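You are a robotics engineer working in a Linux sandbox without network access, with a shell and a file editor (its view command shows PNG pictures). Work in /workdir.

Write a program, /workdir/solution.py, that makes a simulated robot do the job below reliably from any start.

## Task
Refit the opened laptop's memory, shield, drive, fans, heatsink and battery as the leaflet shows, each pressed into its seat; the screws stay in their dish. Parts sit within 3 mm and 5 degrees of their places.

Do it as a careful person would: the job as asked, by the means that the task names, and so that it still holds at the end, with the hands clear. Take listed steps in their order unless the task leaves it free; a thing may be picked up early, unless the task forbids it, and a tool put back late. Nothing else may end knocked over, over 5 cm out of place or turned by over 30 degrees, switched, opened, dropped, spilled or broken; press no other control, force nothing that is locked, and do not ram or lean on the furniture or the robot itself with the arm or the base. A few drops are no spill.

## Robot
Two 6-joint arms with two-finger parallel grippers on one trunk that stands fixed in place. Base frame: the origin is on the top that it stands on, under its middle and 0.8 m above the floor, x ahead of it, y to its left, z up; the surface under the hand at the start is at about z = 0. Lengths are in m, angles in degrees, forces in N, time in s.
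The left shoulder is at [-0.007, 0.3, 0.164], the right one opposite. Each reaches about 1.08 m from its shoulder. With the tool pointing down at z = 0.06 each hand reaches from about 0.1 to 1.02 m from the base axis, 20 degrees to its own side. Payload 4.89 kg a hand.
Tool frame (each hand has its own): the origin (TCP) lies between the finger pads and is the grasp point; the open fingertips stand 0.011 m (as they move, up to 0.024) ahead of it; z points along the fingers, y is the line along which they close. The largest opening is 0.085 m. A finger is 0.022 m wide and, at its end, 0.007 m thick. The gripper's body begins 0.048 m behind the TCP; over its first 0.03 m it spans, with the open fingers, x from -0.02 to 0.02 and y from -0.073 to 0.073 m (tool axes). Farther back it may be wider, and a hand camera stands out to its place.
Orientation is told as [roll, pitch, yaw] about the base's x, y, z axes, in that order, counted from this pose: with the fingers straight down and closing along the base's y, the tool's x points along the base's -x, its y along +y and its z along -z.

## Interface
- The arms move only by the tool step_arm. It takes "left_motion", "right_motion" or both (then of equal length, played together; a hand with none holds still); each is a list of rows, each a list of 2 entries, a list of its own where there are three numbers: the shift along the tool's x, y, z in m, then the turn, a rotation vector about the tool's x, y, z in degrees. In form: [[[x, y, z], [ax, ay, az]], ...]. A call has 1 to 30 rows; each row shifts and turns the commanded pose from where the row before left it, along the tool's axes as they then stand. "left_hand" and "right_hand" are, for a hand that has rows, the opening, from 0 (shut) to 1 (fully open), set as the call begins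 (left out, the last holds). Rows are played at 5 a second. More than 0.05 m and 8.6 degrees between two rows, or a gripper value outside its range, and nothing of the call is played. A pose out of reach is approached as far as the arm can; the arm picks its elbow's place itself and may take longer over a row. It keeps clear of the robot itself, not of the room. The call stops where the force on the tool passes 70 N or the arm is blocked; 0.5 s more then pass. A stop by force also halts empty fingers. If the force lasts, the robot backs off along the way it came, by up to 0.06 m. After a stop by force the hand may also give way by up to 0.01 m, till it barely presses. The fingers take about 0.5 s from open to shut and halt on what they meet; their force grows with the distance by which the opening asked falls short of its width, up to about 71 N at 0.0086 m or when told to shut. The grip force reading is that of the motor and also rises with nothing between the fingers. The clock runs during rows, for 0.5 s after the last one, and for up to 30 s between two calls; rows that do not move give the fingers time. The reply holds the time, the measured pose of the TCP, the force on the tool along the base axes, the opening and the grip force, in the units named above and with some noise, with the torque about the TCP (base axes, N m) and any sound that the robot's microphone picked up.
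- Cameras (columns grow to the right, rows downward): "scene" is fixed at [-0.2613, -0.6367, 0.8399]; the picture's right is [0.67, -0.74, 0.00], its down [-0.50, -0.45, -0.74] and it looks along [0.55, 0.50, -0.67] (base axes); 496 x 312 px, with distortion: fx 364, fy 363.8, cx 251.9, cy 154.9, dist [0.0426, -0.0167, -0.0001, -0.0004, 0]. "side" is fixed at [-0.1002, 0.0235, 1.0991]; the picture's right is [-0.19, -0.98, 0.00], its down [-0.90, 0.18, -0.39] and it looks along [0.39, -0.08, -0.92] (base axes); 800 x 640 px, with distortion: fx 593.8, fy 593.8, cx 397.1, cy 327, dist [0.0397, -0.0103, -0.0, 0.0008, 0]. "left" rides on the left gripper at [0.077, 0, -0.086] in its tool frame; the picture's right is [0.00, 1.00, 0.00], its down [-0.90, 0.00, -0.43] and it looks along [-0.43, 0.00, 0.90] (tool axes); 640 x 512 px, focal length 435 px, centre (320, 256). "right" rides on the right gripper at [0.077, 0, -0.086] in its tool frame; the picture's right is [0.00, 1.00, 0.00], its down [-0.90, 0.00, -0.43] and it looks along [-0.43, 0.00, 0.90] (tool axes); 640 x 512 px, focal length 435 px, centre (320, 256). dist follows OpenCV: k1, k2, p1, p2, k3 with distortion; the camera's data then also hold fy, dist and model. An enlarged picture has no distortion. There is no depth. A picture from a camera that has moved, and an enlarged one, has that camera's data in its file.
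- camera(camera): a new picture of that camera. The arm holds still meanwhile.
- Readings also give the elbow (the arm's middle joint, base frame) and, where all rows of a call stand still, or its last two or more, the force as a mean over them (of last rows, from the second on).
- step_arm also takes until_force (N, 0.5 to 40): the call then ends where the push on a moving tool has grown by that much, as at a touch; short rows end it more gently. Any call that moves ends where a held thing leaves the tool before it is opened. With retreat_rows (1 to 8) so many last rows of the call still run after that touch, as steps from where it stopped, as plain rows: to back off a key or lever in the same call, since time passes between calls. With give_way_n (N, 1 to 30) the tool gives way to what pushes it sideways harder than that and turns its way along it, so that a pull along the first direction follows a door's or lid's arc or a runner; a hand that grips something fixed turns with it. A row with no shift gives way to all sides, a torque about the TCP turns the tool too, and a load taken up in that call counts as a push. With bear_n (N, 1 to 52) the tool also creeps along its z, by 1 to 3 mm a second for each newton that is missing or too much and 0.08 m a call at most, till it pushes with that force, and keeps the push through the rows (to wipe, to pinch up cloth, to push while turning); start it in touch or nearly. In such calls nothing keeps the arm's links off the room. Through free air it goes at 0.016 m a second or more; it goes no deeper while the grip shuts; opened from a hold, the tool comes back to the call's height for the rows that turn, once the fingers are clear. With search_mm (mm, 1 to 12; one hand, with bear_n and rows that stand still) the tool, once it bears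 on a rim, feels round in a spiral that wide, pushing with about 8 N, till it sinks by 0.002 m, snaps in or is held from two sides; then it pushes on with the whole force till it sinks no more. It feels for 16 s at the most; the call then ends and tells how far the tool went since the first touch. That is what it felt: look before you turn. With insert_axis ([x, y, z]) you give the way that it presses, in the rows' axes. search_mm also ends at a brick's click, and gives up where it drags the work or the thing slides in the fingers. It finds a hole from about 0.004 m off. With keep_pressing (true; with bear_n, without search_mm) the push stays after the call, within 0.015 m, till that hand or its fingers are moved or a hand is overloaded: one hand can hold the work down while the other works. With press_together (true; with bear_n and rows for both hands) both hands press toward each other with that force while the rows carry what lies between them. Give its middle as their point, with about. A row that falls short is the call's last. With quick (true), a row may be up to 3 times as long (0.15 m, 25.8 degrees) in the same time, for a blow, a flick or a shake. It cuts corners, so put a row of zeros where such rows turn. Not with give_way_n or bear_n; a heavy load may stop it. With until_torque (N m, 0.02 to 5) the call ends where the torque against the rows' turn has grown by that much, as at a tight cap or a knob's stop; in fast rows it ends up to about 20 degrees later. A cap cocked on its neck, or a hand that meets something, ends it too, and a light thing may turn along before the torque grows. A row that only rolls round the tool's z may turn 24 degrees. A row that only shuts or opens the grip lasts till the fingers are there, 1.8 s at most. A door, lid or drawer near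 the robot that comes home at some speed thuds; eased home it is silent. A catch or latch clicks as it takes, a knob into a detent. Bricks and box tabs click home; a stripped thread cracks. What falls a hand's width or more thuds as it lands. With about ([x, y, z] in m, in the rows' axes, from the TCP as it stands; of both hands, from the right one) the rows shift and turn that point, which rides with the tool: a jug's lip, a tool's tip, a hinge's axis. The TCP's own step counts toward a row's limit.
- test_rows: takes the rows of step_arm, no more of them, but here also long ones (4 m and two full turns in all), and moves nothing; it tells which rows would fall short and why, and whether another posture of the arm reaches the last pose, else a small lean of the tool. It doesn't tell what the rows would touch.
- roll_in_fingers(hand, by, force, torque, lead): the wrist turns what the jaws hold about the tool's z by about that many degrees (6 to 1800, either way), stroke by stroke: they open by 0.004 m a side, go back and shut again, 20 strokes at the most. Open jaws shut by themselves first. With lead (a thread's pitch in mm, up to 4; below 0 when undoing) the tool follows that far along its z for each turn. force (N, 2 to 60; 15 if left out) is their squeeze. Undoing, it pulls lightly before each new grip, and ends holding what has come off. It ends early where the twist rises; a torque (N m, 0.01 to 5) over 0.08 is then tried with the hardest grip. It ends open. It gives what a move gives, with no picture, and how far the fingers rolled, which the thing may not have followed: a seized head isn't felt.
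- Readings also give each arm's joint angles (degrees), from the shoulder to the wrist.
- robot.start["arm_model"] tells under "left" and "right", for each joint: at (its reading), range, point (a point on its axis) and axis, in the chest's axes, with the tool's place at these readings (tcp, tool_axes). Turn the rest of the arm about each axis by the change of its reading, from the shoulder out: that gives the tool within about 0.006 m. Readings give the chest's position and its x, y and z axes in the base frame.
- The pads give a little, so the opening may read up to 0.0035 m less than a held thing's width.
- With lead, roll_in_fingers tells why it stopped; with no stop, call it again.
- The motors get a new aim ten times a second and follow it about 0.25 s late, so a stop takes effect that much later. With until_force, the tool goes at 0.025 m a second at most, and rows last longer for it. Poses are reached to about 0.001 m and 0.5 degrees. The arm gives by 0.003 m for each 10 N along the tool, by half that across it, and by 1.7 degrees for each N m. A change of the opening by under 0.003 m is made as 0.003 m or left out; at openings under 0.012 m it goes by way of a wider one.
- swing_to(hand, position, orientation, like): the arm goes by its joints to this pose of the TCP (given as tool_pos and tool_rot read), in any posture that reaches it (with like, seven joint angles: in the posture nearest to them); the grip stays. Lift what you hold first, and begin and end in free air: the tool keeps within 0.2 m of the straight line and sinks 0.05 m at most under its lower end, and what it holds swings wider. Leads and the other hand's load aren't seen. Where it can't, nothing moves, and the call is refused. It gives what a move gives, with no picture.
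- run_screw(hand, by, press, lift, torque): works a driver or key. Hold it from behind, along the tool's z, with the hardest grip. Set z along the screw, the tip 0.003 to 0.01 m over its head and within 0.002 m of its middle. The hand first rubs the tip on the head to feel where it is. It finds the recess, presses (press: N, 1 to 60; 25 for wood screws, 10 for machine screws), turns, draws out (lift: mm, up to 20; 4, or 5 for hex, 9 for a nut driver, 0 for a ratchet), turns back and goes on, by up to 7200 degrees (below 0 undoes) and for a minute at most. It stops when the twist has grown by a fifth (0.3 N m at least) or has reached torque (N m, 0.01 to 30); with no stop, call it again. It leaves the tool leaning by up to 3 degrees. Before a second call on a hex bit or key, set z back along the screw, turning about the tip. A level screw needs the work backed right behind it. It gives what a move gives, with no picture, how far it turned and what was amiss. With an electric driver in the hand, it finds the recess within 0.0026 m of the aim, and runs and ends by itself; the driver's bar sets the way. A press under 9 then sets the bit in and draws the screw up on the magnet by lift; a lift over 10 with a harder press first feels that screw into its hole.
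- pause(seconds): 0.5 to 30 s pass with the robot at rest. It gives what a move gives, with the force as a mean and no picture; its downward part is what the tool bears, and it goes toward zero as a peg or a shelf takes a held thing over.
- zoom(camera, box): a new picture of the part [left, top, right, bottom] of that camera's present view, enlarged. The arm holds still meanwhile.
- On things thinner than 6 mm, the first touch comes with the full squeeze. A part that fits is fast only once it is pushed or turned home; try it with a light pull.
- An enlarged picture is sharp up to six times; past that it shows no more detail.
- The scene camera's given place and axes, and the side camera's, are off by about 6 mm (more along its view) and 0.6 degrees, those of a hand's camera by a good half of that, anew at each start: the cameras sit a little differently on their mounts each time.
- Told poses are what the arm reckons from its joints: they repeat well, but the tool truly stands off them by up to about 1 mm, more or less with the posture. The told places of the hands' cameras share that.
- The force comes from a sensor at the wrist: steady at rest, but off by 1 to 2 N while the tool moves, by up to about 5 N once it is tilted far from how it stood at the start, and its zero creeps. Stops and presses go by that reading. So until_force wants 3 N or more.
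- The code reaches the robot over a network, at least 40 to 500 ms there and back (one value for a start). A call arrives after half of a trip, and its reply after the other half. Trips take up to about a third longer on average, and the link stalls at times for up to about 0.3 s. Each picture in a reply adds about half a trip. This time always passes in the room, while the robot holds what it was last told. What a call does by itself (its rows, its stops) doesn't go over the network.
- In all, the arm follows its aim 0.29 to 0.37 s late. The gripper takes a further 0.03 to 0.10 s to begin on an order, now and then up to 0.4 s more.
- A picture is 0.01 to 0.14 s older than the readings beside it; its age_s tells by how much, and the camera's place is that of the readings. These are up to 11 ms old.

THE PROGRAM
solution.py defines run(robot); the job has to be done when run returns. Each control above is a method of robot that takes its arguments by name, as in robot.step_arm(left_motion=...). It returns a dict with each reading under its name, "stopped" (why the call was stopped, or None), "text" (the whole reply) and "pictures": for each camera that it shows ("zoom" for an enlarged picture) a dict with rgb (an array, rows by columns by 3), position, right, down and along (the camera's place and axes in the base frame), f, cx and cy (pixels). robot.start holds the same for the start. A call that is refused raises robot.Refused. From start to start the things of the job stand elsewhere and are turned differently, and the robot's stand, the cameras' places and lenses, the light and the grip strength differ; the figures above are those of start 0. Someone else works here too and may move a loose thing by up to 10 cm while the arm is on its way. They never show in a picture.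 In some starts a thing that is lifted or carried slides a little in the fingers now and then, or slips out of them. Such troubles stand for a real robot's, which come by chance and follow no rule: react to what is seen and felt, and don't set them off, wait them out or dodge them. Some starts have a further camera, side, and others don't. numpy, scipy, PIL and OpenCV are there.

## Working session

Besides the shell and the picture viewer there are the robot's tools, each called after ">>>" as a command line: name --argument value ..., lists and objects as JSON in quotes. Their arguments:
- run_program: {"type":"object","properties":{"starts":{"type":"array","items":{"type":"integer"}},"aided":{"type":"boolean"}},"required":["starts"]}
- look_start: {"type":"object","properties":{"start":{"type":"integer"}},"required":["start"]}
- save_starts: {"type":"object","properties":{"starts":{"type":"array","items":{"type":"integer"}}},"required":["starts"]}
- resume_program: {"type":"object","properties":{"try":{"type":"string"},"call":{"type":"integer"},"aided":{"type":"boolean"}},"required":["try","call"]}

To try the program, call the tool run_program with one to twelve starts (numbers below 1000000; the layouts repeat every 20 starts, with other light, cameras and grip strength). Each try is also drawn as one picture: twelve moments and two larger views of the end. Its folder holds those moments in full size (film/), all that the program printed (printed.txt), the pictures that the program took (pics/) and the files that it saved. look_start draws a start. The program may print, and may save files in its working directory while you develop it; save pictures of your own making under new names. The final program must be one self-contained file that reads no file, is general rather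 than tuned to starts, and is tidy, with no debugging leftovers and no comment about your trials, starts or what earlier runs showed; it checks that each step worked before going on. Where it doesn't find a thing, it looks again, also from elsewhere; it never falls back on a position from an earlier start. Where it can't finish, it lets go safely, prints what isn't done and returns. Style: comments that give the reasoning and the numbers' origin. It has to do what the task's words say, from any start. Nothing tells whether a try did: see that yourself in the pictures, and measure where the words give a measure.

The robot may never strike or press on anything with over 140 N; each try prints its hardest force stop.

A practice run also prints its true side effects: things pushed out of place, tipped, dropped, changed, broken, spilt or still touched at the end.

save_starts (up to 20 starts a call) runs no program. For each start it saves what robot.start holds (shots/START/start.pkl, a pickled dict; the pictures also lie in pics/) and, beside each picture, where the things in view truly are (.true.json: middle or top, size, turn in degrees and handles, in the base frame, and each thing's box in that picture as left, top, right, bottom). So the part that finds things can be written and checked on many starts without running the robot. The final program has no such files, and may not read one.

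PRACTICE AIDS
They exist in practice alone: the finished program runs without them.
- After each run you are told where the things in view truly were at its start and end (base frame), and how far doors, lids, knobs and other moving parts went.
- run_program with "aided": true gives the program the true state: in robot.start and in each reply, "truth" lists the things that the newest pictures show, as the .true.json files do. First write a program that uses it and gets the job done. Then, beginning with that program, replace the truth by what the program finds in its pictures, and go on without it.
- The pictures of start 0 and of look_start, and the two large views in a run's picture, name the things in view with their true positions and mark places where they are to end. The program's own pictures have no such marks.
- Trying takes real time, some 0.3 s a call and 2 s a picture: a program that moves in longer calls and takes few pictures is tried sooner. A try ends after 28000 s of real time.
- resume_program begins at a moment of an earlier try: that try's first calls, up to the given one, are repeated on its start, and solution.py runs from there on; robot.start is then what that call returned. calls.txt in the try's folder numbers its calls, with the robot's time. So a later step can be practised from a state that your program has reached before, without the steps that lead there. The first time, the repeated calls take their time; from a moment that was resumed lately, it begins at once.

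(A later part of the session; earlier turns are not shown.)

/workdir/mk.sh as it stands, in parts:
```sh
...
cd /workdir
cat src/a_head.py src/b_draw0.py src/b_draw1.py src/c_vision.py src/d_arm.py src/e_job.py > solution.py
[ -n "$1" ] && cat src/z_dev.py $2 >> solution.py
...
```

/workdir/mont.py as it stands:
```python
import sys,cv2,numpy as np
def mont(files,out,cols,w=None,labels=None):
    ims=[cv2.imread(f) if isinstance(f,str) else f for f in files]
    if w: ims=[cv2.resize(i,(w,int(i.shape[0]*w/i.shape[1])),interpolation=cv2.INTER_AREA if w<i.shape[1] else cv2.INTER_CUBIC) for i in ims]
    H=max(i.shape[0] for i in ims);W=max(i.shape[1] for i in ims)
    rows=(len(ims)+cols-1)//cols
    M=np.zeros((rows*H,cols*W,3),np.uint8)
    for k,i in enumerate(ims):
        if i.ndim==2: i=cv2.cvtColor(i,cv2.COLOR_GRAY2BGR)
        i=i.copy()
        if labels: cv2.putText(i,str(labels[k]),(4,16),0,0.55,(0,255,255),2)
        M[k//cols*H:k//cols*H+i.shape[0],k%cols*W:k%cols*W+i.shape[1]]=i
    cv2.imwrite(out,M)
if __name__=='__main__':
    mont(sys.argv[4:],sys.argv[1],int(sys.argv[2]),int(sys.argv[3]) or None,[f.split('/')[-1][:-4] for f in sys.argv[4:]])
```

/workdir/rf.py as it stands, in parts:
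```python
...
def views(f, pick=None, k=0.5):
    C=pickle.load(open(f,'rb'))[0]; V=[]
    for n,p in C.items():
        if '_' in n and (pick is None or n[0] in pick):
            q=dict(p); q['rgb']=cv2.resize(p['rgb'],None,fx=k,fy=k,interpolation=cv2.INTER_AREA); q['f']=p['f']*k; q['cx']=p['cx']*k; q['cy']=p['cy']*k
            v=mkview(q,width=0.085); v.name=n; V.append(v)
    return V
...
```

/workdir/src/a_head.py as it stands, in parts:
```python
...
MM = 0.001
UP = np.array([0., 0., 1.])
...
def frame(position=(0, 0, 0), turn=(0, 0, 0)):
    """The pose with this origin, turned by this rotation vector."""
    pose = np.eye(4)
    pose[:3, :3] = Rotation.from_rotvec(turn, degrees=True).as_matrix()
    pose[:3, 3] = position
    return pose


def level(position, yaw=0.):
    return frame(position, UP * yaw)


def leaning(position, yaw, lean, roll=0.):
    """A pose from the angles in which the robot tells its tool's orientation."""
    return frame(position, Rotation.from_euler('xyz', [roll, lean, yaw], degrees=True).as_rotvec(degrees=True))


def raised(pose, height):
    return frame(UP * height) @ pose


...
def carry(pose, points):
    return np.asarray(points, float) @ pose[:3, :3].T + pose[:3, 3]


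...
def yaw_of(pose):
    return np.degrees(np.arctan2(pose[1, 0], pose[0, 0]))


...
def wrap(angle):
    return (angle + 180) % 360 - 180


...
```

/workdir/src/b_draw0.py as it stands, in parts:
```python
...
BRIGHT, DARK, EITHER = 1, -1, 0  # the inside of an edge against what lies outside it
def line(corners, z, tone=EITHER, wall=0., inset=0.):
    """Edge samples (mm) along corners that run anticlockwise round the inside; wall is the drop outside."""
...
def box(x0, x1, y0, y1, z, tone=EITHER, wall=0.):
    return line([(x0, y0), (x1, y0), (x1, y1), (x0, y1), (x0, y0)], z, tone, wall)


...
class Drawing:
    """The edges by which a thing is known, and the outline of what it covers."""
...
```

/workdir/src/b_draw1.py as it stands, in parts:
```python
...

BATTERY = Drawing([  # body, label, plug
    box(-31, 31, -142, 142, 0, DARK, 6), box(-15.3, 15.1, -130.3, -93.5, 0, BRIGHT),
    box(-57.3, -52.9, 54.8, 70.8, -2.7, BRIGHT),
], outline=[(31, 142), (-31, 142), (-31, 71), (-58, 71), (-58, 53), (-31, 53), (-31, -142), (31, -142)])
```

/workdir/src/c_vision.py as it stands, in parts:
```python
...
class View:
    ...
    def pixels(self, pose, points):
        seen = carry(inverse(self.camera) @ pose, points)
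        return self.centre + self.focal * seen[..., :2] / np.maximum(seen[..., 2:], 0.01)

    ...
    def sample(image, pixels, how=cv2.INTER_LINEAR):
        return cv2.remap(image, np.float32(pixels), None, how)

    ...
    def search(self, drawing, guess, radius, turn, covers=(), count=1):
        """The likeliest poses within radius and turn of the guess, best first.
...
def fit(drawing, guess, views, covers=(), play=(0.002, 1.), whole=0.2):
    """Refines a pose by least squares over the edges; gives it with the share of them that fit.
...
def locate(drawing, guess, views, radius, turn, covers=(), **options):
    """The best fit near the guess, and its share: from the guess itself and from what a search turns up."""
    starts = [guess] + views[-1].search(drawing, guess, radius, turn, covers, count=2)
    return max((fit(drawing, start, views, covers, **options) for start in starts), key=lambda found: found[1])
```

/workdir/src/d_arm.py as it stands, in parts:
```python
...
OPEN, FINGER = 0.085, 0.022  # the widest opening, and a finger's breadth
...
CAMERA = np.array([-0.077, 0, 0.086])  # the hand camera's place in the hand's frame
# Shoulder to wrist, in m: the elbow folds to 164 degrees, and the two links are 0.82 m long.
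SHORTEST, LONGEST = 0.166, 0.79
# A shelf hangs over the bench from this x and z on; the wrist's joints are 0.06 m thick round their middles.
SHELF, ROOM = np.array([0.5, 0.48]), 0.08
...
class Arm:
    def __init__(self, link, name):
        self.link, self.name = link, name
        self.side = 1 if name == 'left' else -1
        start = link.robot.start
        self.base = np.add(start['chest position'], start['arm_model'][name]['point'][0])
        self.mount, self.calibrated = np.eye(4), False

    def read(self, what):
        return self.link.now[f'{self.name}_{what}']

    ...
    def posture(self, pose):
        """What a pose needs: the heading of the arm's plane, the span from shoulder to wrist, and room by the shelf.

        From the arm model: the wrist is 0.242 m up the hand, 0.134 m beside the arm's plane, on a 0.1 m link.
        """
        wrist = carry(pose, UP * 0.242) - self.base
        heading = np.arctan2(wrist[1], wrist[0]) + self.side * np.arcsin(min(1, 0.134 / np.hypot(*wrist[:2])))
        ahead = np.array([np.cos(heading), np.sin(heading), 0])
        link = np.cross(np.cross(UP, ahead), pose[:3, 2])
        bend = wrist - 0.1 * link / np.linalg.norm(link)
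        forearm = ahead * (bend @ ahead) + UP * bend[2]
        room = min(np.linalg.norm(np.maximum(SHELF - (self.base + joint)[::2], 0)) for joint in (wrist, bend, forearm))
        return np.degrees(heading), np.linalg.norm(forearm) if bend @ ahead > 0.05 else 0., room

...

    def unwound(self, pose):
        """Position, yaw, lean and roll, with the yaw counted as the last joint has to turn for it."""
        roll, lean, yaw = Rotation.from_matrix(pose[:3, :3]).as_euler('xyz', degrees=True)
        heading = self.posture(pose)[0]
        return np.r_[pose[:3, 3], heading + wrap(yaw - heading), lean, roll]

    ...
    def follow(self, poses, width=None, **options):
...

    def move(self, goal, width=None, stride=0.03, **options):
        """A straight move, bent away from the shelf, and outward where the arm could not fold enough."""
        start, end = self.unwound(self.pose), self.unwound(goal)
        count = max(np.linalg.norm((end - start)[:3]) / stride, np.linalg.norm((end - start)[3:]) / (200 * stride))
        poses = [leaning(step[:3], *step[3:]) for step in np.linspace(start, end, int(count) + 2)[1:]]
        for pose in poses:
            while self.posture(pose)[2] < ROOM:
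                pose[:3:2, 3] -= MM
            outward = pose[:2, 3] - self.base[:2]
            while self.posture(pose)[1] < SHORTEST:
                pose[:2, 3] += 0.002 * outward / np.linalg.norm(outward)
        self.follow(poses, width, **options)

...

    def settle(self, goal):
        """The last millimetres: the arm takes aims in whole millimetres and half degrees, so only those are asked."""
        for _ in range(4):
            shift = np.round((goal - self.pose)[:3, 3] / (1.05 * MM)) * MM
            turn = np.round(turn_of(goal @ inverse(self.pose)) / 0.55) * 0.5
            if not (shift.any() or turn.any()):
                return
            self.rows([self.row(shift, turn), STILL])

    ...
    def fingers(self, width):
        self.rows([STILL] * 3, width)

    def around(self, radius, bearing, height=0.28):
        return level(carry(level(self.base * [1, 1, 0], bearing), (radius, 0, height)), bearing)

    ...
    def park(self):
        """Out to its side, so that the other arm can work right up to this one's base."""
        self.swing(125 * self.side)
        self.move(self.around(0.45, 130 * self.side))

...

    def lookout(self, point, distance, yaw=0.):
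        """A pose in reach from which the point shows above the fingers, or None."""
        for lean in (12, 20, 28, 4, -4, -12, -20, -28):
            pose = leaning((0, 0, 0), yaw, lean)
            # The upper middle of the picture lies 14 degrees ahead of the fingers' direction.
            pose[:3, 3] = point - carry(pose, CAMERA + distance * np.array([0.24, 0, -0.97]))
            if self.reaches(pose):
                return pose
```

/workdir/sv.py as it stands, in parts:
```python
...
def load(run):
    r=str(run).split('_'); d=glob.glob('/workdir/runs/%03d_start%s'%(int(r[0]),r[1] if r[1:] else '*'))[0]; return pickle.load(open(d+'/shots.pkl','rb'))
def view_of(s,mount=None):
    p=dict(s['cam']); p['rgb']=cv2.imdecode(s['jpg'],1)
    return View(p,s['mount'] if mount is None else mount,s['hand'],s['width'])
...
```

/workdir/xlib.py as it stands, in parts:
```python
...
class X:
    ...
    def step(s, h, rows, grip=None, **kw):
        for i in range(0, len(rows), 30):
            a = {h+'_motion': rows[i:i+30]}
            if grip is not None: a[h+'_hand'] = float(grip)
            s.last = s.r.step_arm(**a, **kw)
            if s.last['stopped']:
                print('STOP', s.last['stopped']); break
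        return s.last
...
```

```bash
cd /workdir && cut -c1-120 runs/051_start2/log.txt
```

```text
  6   15.5 parked [-165.5, -7.6, 0.0, 107.0, 99.1, 89.7, -17.4]
 11   30.4 at [ 216.2 -389.9   59.9] [0.0, 0.4, 90.5] [69.7, 52.9, 0.0, 54.8, 108.1, 89.9, 160.3]
 12   31.6 y+.3 [ 216.2 -390.    60. ] [-0.1, 0.4, 90.5] [69.7, 52.9, 0.0, 54.8, 108.1, 89.9, 160.2]
 13   32.7 y+.3 [ 216.2 -390.    60. ] [-0.1, 0.4, 90.5] [69.7, 52.9, 0.0, 54.8, 108.1, 89.9, 160.2]
 14   33.8 y+.3 [ 216.2 -390.    60. ] [-0.1, 0.4, 90.5] [69.7, 52.9, 0.0, 54.8, 108.1, 89.9, 160.2]
 15   34.9 y+.3 [ 217.  -389.3   59.8] [-0.1, 0.4, 90.5] [69.6, 52.8, 0.0, 55.0, 108.2, 89.9, 160.2]
 16   36.1 y+.3 [ 216.1 -388.5   59.8] [-0.1, 0.4, 90.5] [69.7, 52.7, 0.0, 55.3, 108.3, 89.9, 160.2]
 17   37.2 y+.3 [ 216.1 -388.5   59.8] [-0.1, 0.4, 90.5] [69.7, 52.7, 0.0, 55.3, 108.3, 89.9, 160.2]
 18   38.3 y+.3 [ 216.1 -388.5   59.8] [0.0, 0.4, 90.5] [69.7, 52.7, 0.0, 55.3, 108.3, 89.9, 160.2]
 19   39.4 y+.3 [ 217.1 -387.9   59.8] [0.0, 0.4, 90.5] [69.6, 52.6, 0.0, 55.4, 108.4, 89.9, 160.1]
 20   40.5 yaw+.15 [ 217.1 -387.9   59.8] [-0.1, 0.4, 90.5] [69.6, 52.6, 0.0, 55.4, 108.4, 89.9, 160.1]
 21   41.6 yaw+.15 [ 217.1 -387.9   59.8] [-0.1, 0.4, 90.5] [69.6, 52.6, 0.0, 55.4, 108.4, 89.9, 160.1]
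 22   42.8 yaw+.15 [ 217.1 -387.9   59.7] [0.0, 0.4, 91.0] [69.6, 52.6, 0.0, 55.4, 108.4, 89.9, 160.7]
 23   43.9 yaw+.15 [ 217.1 -387.9   59.7] [0.0, 0.4, 91.0] [69.6, 52.6, 0.0, 55.4, 108.4, 89.9, 160.7]
 24   45.0 yaw+.15 [ 217.1 -387.9   59.7] [0.0, 0.4, 91.0] [69.6, 52.6, 0.0, 55.4, 108.4, 89.9, 160.7]
 25   46.1 yaw+.15 [ 217.1 -387.9   59.6] [0.0, 0.4, 91.5] [69.6, 52.6, 0.0, 55.4, 108.4, 89.9, 161.1]
 26   47.2 yaw+.15 [ 217.1 -387.9   59.6] [0.0, 0.4, 91.5] [69.6, 52.6, 0.0, 55.4, 108.4, 89.9, 161.2]
 27   48.3 yaw+.15 [ 217.1 -387.9   59.7] [0.0, 0.4, 91.5] [69.6, 52.6, 0.0, 55.4, 108.4, 89.9, 161.2]
 28   50.0 y+5.3-5 [ 216.4 -387.2   59.8] [0.0, 0.3, 91.5] [69.6, 52.5, 0.0, 55.6, 108.4, 89.9, 161.2]
 29   51.7 y+5.3-5 [ 216.5 -387.1   60.1] [0.0, 0.3, 91.5] [69.6, 52.4, 0.0, 55.6, 108.4, 89.9, 161.1]
 30   53.4 y+5.3-5 [ 216.5 -386.9   60.2] [0.0, 0.4, 91.5] [69.6, 52.4, 0.0, 55.7, 108.4, 89.9, 161.1]
 31   55.2 y+5.3-5 [ 216.2 -386.    60.2] [0.0, 0.4, 91.5] [69.6, 52.3, 0.0, 55.9, 108.5, 89.9, 161.2]
 32   56.9 y+5.3-5 [ 216.2 -385.7   60.3] [0.0, 0.4, 91.5] [69.6, 52.2, 0.0, 56.0, 108.6, 89.9, 161.1]
 33   58.6 y+5.3-5 [ 216.4 -385.5   59.6] [0.0, 0.4, 91.5] [69.6, 52.2, 0.0, 56.1, 108.7, 89.9, 161.1]
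 34   60.3 yaw+3.15-3 [ 216.4 -385.8   60.6] [-0.1, 0.4, 91.9] [69.6, 52.2, 0.0, 56.0, 108.6, 89.9, 161.5]
 35   62.0 yaw+3.15-3 [ 216.4 -385.9   60.2] [-0.1, 0.4, 92.1] [69.6, 52.2, 0.0, 56.1, 108.6, 89.9, 161.7]
 36   63.7 yaw+3.15-3 [ 216.5 -385.9   60.1] [-0.1, 0.4, 92.2] [69.6, 52.2, 0.0, 56.1, 108.7, 89.9, 161.8]
 37   65.4 yaw+3.15-3 [ 216.1 -385.7   60.1] [-0.1, 0.4, 92.1] [69.6, 52.2, 0.0, 56.1, 108.7, 89.9, 161.7]
 38   67.1 yaw+3.15-3 [ 216.1 -385.7   60. ] [-0.1, 0.4, 92.4] [69.6, 52.2, 0.0, 56.1, 108.7, 89.9, 162.0]
 39   68.8 yaw+3.15-3 [ 216.1 -385.7   59.9] [-0.1, 0.4, 92.5] [69.6, 52.2, 0.0, 56.1, 108.7, 89.9, 162.1]
 40   69.9 y+5.3 [ 216.2 -380.5   60. ] [-0.1, 0.4, 92.6] [69.5, 51.4, 0.0, 57.6, 109.4, 89.9, 162.0]
 41   71.0 y-5 [ 216.2 -385.2   59.9] [-0.1, 0.4, 92.6] [69.6, 52.1, 0.0, 56.2, 108.7, 89.9, 162.1]
 42   72.2 y+5.3 [ 216.1 -380.5   60. ] [-0.1, 0.4, 92.5] [69.5, 51.4, 0.0, 57.7, 109.4, 89.9, 162.0]
 43   73.3 y-5 [ 216.3 -385.2   60. ] [-0.1, 0.4, 92.6] [69.6, 52.1, 0.0, 56.2, 108.7, 89.9, 162.1]
 44   74.4 y+5.3 [ 216.  -380.6   60. ] [-0.1, 0.4, 92.5] [69.5, 51.4, 0.0, 57.6, 109.4, 89.9, 162.0]
 45   75.5 y-5 [ 216.4 -384.8   59.8] [-0.1, 0.4, 92.5] [69.6, 52.1, 0.0, 56.4, 108.8, 89.9, 162.1]
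 46   76.6 y+5.3 [ 215.9 -379.4   59.8] [-0.1, 0.4, 92.5] [69.5, 51.2, 0.0, 57.9, 109.6, 89.9, 162.0]
 47   77.7 y-5 [ 216.2 -384.5   59.9] [-0.1, 0.4, 92.5] [69.6, 52.1, 0.0, 56.4, 108.9, 89.9, 162.1]
 48   78.8 +3.15 [ 216.2 -384.5   60. ] [-0.1, 0.4, 95.8] [69.6, 52.0, 0.0, 56.4, 108.9, 90.0, 165.4]
 49   80.0 -3 [ 216.2 -384.5   59.9] [-0.1, 0.4, 93.0] [69.6, 52.1, 0.0, 56.4, 108.9, 89.9, 162.5]
 50   81.1 +3.15 [ 216.2 -384.5   59.9] [-0.1, 0.4, 95.8] [69.6, 52.1, 0.0, 56.4, 108.9, 90.0, 165.4]
 51   82.2 -3 [ 216.2 -384.5   59.8] [-0.1, 0.4, 93.1] [69.6, 52.1, 0.0, 56.4, 108.9, 89.9, 162.6]
 52   83.3 +3.15 [ 216.4 -384.5   60.3] [-0.1, 0.4, 95.8] [69.6, 52.0, 0.0, 56.4, 108.8, 90.0, 165.4]
 53   84.4 -3 [ 216.5 -384.6   60.3] [-0.1, 0.4, 93.1] [69.6, 52.0, 0.0, 56.4, 108.8, 89.9, 162.7]
 54   85.5 +3.15 [ 216.5 -384.6   60.3] [-0.1, 0.4, 96.3] [69.6, 52.0, 0.0, 56.4, 108.8, 90.0, 165.9]
 55   86.6 -3 [ 216.5 -384.6   60.3] [-0.1, 0.4, 93.5] [69.6, 52.0, 0.0, 56.4, 108.8, 89.9, 163.1]
 56   88.8 up [ 216.2 -385.2  120.7] [-0.1, 0.4, 93.5] [69.6, 49.5, 0.0, 52.0, 101.9, 89.9, 163.1]
 57   91.3 down [ 216.7 -384.5   40.4] [0.0, 0.4, 93.0] [69.5, 53.1, 0.0, 57.4, 110.9, 89.9, 162.6]
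 58   93.0     left {'left_hand': 1.0} tip [ 216.6  -384.57   30.09] [0.0, 0.4, 93.0] F [-0.4, -0.2, 0.7] w 0.0853 0.0 
 59   95.5 up open [ 216.3 -385.1  120.1] [-0.1, 0.4, 93.0] [69.6, 49.5, 0.0, 52.0, 101.9, 89.9, 162.6]
```

```bash
cd /workdir && cat > rb.py <<'E'
import sys,cv2,numpy as np,sv
from dv import *
S=sv.load('35_12'); ims=[]
for n,z in ((585,0),(588,0),(594,0),(585,-2.7)):
    s=S[n]; v=sv.view_of(s); P=[f for f in S[588]['fits'] if f['name']=='BATTERY'][-1]['pose'] if n!=594 else s['fits'][-1]['pose']
    k=5; xs=np.arange(-65,36,1/k); ys=np.arange(-150,150,1/k)
    g=np.stack(np.broadcast_arrays(xs[:,None],ys[None],z),-1)*MM
    im=v.sample(cv2.imdecode(s['jpg'],1),v.pixels(P,g),cv2.INTER_CUBIC); im=np.uint8(255*(im/255)**0.7)[...,::-1].copy()
    for y in range(-140,150,10): cv2.line(im,((y+150)*k,0),((y+150)*k,8),(0,255,255)); cv2.putText(im,str(y),((y+150)*k-12,22),0,0.4,(0,255,255))
    for x in range(-60,36,10): cv2.line(im,(0,(x+65)*k),(8,(x+65)*k),(0,255,255)); cv2.putText(im,str(x),(10,(x+65)*k+4),0,0.4,(0,255,255))
    ims.append(im if n!=585 or z==0 else im[:200])
cv2.imwrite('v/a.png',np.vstack(ims))
E
python3 rb.py
```

```text
(no output)
```

View /workdir/v/a.png

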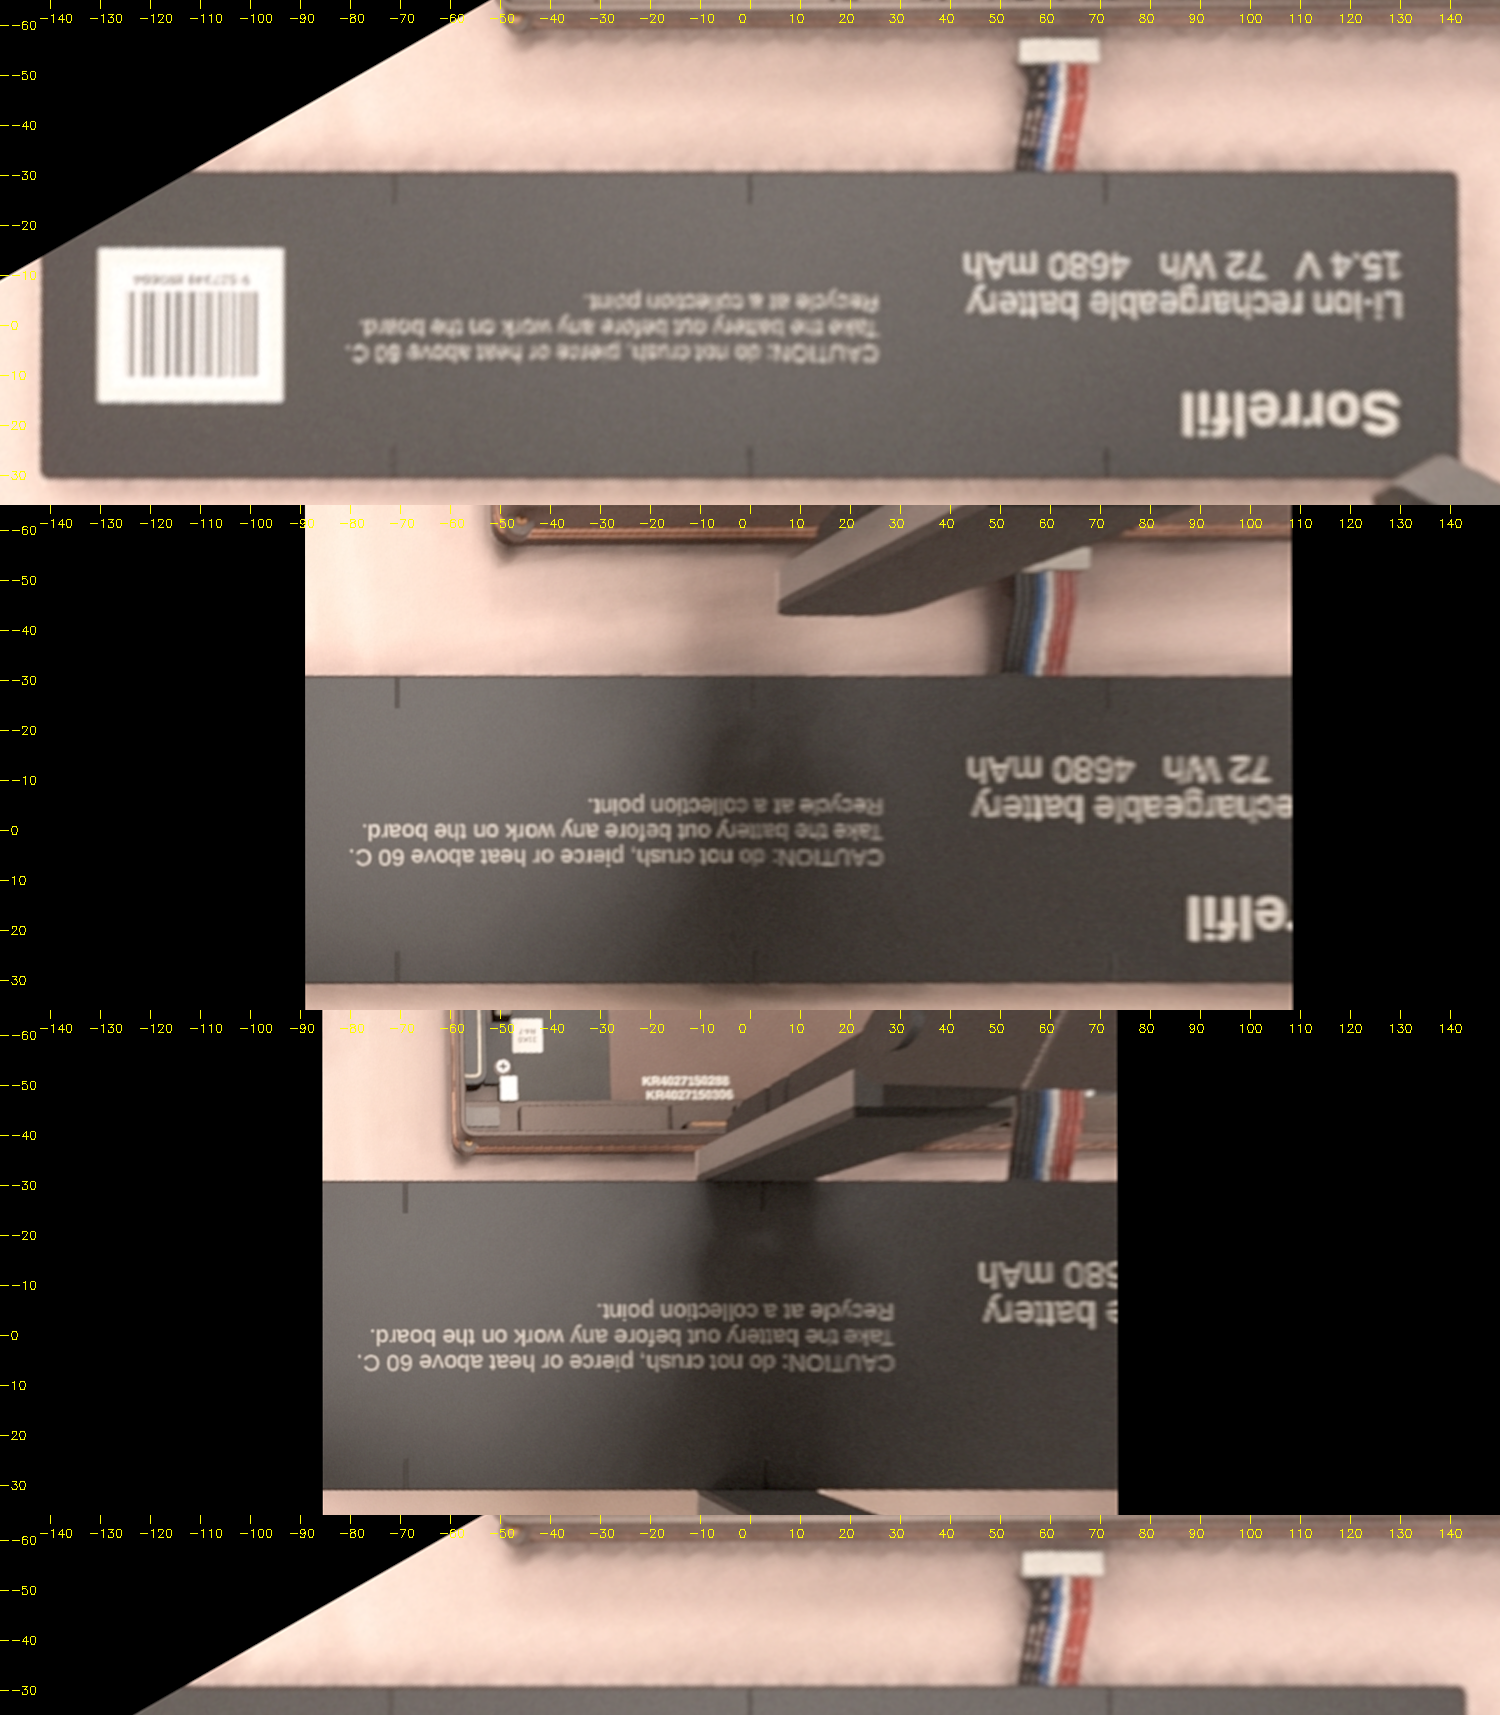

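```bash
cd /workdir && cp -r src src_bak_0700 && python3 - <<'E'
import re
def sub(f,a,b,n=1):
    s=open(f).read(); assert s.count(a)>=1,(f,a); open(f,'w').write(s.replace(a,b) if n==0 else s.replace(a,b,n))
sub('src/b_draw1.py','''BATTERY = Drawing([  # body, label, plug
    box(-31, 31, -142, 142, 0, DARK, 6), box(-15.3, 15.1, -130.3, -93.5, 0, BRIGHT),
    box(-57.3, -52.9, 54.8, 70.8, -2.7, BRIGHT),
''','''BATTERY = Drawing([  # body, label, plug
    box(-31, 31, -142, 142, 0, DARK, 6), box(-15.3, 15.1, -130.3, -93.5, 0, BRIGHT),
    box(-57.3, -52.9, 54.8, 70.8, -2.7, BRIGHT),
    # In the hand its ends are out of sight: the lead's white wire and the marks between the cells stand in for them.
    line([(-52, 61.5), (-42, 60.9), (-32, 58.7)], -1.8, BRIGHT), line([(-32, 60.9), (-42, 63.1), (-52, 63.7)], -1.8, BRIGHT),
    *(line([(x, y + side * 0.55), (x - side * 6, y + side * 0.55)], 0, DARK)
      for y in (-71, 71) for side in (-1, 1) for x in (side * 3 - 27.5, side * 3 + 27.5)),
''')
sub('src/c_vision.py','''    starts = [guess] + views[-1].search(drawing, guess, radius, turn, covers, count=2)
    return max((fit(drawing, start, views, covers, **options) for start in starts), key=lambda found: found[1])
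''','''    starts = [guess] + views[-1].search(drawing, guess, radius, turn, covers, count=2)
    found = [fit(drawing, start, views, covers, **options) for start in starts]
    # Long straight edges fit all along their length, so the guess is left only for something clearly better.
    return max(found, key=lambda item: item[1] + 0.02 * (item is found[0]))
''')
f='src/d_arm.py'
sub(f,'''# Shoulder to wrist, in m: the elbow folds to 164 degrees, and the two links are 0.82 m long.
SHORTEST, LONGEST = 0.166, 0.79
''','''UPPER_ARM, FOREARM = 0.425, 0.392  # from the arm model
SHORTEST, LONGEST = 0.166, 0.79  # from shoulder to wrist: the elbow folds to 164 degrees, and is not to be stretched
BERTH = 0.108  # the robot keeps a hand's camera and knuckles this far from the middle of a column or shoulder
PARKED = 165  # heading of the idle arm: 5 degrees short of its stop, with its shoulder turned away from the bench
''')
sub(f,'''        self.base = np.add(start['chest position'], start['arm_model'][name]['point'][0])
''','''        bases = {hand: np.add(start['chest position'], model['point'][0]) for hand, model in start['arm_model'].items()}
        self.base, self.other_base = bases[name], bases['right' if name == 'left' else 'left']
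''')
s=open(f).read()
a=s.index('        forearm = ahead * (bend @ ahead)'); b=s.index('    def unwound')
s=s[:a]+'''        reach = ahead * (bend @ ahead) + UP * bend[2]
        span = np.linalg.norm(reach)
        along = np.clip((UPPER_ARM ** 2 - FOREARM ** 2 + span ** 2) / (2 * span), 0, UPPER_ARM)
        elbow = (along * reach + np.sqrt(UPPER_ARM ** 2 - along ** 2) * np.cross(reach, np.cross(UP, ahead))) / span
        joints = self.base + np.vstack([wrist, bend, np.linspace(elbow, reach, 7)])
        room = np.linalg.norm(np.maximum(SHELF - joints[:, ::2], 0), axis=1).min()
        return np.degrees(heading), span if bend @ ahead > 0.05 else 0., room

    def crowded(self, pose, width):
        """The base of the arm whose column or shoulder, 0.138 m to its side, the hand would come too close to."""
        hand = carry(pose, [CAMERA, (0, 0.03 + width / 2, 0.05), (0, -0.03 - width / 2, 0.05)])
        for base, bearing in ((self.base, self.posture(pose)[0] - 90 * self.side),
                              (self.other_base, (90 - PARKED) * self.side)):
            body = np.linspace(base, [base * [1, 1, 0], carry(level(base, bearing), (0.138, 0, 0))], 8).reshape(-1, 3)
            if np.linalg.norm(hand[:, None] - body, axis=2).min() < BERTH:
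                return base

    def reaches(self, pose, width=OPEN):
        heading, span, room = self.posture(pose)
        return (SHORTEST + 0.004 < span < LONGEST and abs(wrap(yaw_of(pose) - heading)) < 165 and room > ROOM + 0.004
                and self.crowded(pose, width + 0.006) is None)

'''+s[b:]
s=s.replace('''np.linspace(base, [base * [1, 1, 0], carry(level(base, bearing), (0.138, 0, 0))], 8).reshape(-1, 3)''','''np.linspace([base, base], [base * [1, 1, 0], carry(level(base, bearing), (0.138, 0, 0))], 8)''').replace("hand[:, None] - body, axis=2","hand[:, None] - body.reshape(-1, 3), axis=2")
a=s.index('    def move('); b=s.index('    def settle')
s=s[:a]+'''    def ease(self, pose, width):
        """Shifts a pose, a millimetre at a time, until the shelf, the robot's body and the arm's length allow it."""
        for _ in range(300):
            _, span, room = self.posture(pose)
            base = self.base if span < SHORTEST else self.crowded(pose, width)
            if room < ROOM:
                way = np.array([-1., 0, -1])
            elif base is not None:
                way = (pose[:3, 3] - base) * [1, 1, 0]
            elif span > LONGEST + 0.015:
                way = (self.base - pose[:3, 3]) * [1, 1, 0]
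            else:
                break
            pose = frame(MM * way / np.linalg.norm(way)) @ pose
        return pose

    def move(self, goal, width=None, stride=0.03, **options):
        """A move that is as straight as the arm allows."""
        start, end = self.unwound(self.pose), self.unwound(goal)
        count = max(np.linalg.norm((end - start)[:3]) / stride, np.linalg.norm((end - start)[3:]) / (200 * stride))
        steps = np.linspace(start, end, int(count) + 2)[1:]
        self.follow([self.ease(leaning(step[:3], *step[3:]), width or self.width) for step in steps], width, **options)

    def travel(self, goal, height, width=None, stride=0.03):
        """Up, across with the TCP at least this high, and down; the fingers change their opening up there."""
        for pose in self.pose, goal:
            if pose[2, 3] < height - 0.005:
                self.move(raised(pose, height - pose[2, 3]), width if pose is goal else None, stride)
        self.move(goal, width, stride)

'''+s[b:]
s=s.replace('self.move(self.around(0.45, 130 * self.side))','self.move(self.around(0.45, (PARKED - 17) * self.side))  # at this radius the arm heads 17 degrees farther round')
a=s.index('    def lookout(')
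s=s[:a]+'''    def lookouts(self, point, distance, yaws, leans):
        """The poses in reach from which the point shows above the fingers."""
        poses = [leaning((0, 0, 0), yaw, lean) for lean in leans for yaw in yaws]
        for pose in poses:
            # The upper middle of the picture lies 14 degrees ahead of the fingers' direction.
            pose[:3, 3] = point - carry(pose, CAMERA + distance * np.array([0.24, 0, -0.97]))
        return [pose for pose in poses if self.reaches(pose)]


'''
open(f,'w').write(s)
E
cat > src/e_job2.txt <<'E'
E
rm src/e_job2.txt; grep -n "def \|^class " src/e_job.py | head -70
```

```text
5:def green_board(colours):
10:def teal_with_contacts(colours):
15:def plain_with_mark(colours):
21:def brown_plate(colours):
26:def black_plate(colours):
30:def dark_with_label(colours):
34:class Part:
43:    def __init__(self, name, drawing, test, seat, grip, width, release, presses, squeeze=2.8, carry=52):
50:    def hold(self, turn, lean):
58:    def looks_right(self, view, pose):
82:class Bench:
85:    def __init__(self, robot):
94:    def use(self, arm):
100:    def covers(self, laptop):
103:    def look_at(self, point, distance, yaws, count):
112:    def overview(self, arm, y, x=0.3, lean=12):
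121:    def wide_views(self, last):
135:    def spot_laptop(self, view):
142:    def spot_part(part, view):
148:    def find_laptop(self):
155:    def calibrate(self, guess):
166:        def posed(x):
169:        def gaps(x):
181:    def sight_laptop(self, views, covers):
189:    def plan(self, part, pose):
201:    def find(self, part):
222:class Job(Bench):
223:    def __init__(self, robot):
227:    def offset(self, part, pose):
230:    def inspect(self, part):
238:    def feel(self, part):
242:    def pick(self, part, hold, views):
264:    def bring(self, part, held, pose, stride):
277:    def sight_held(self, part, held, view):
285:    def sight_both(self, part, held):
292:    def place(self, part, held):
316:    def let_go(self):
323:    def recover(self, part):
333:    def touch(self, part, hold, spot):
345:    def slide(self, part, hold):
354:    def snapped(self):
357:    def press(self, part, hold):
368:    def refit(self, part):
395:    def begin(self):
402:def run(robot):
```

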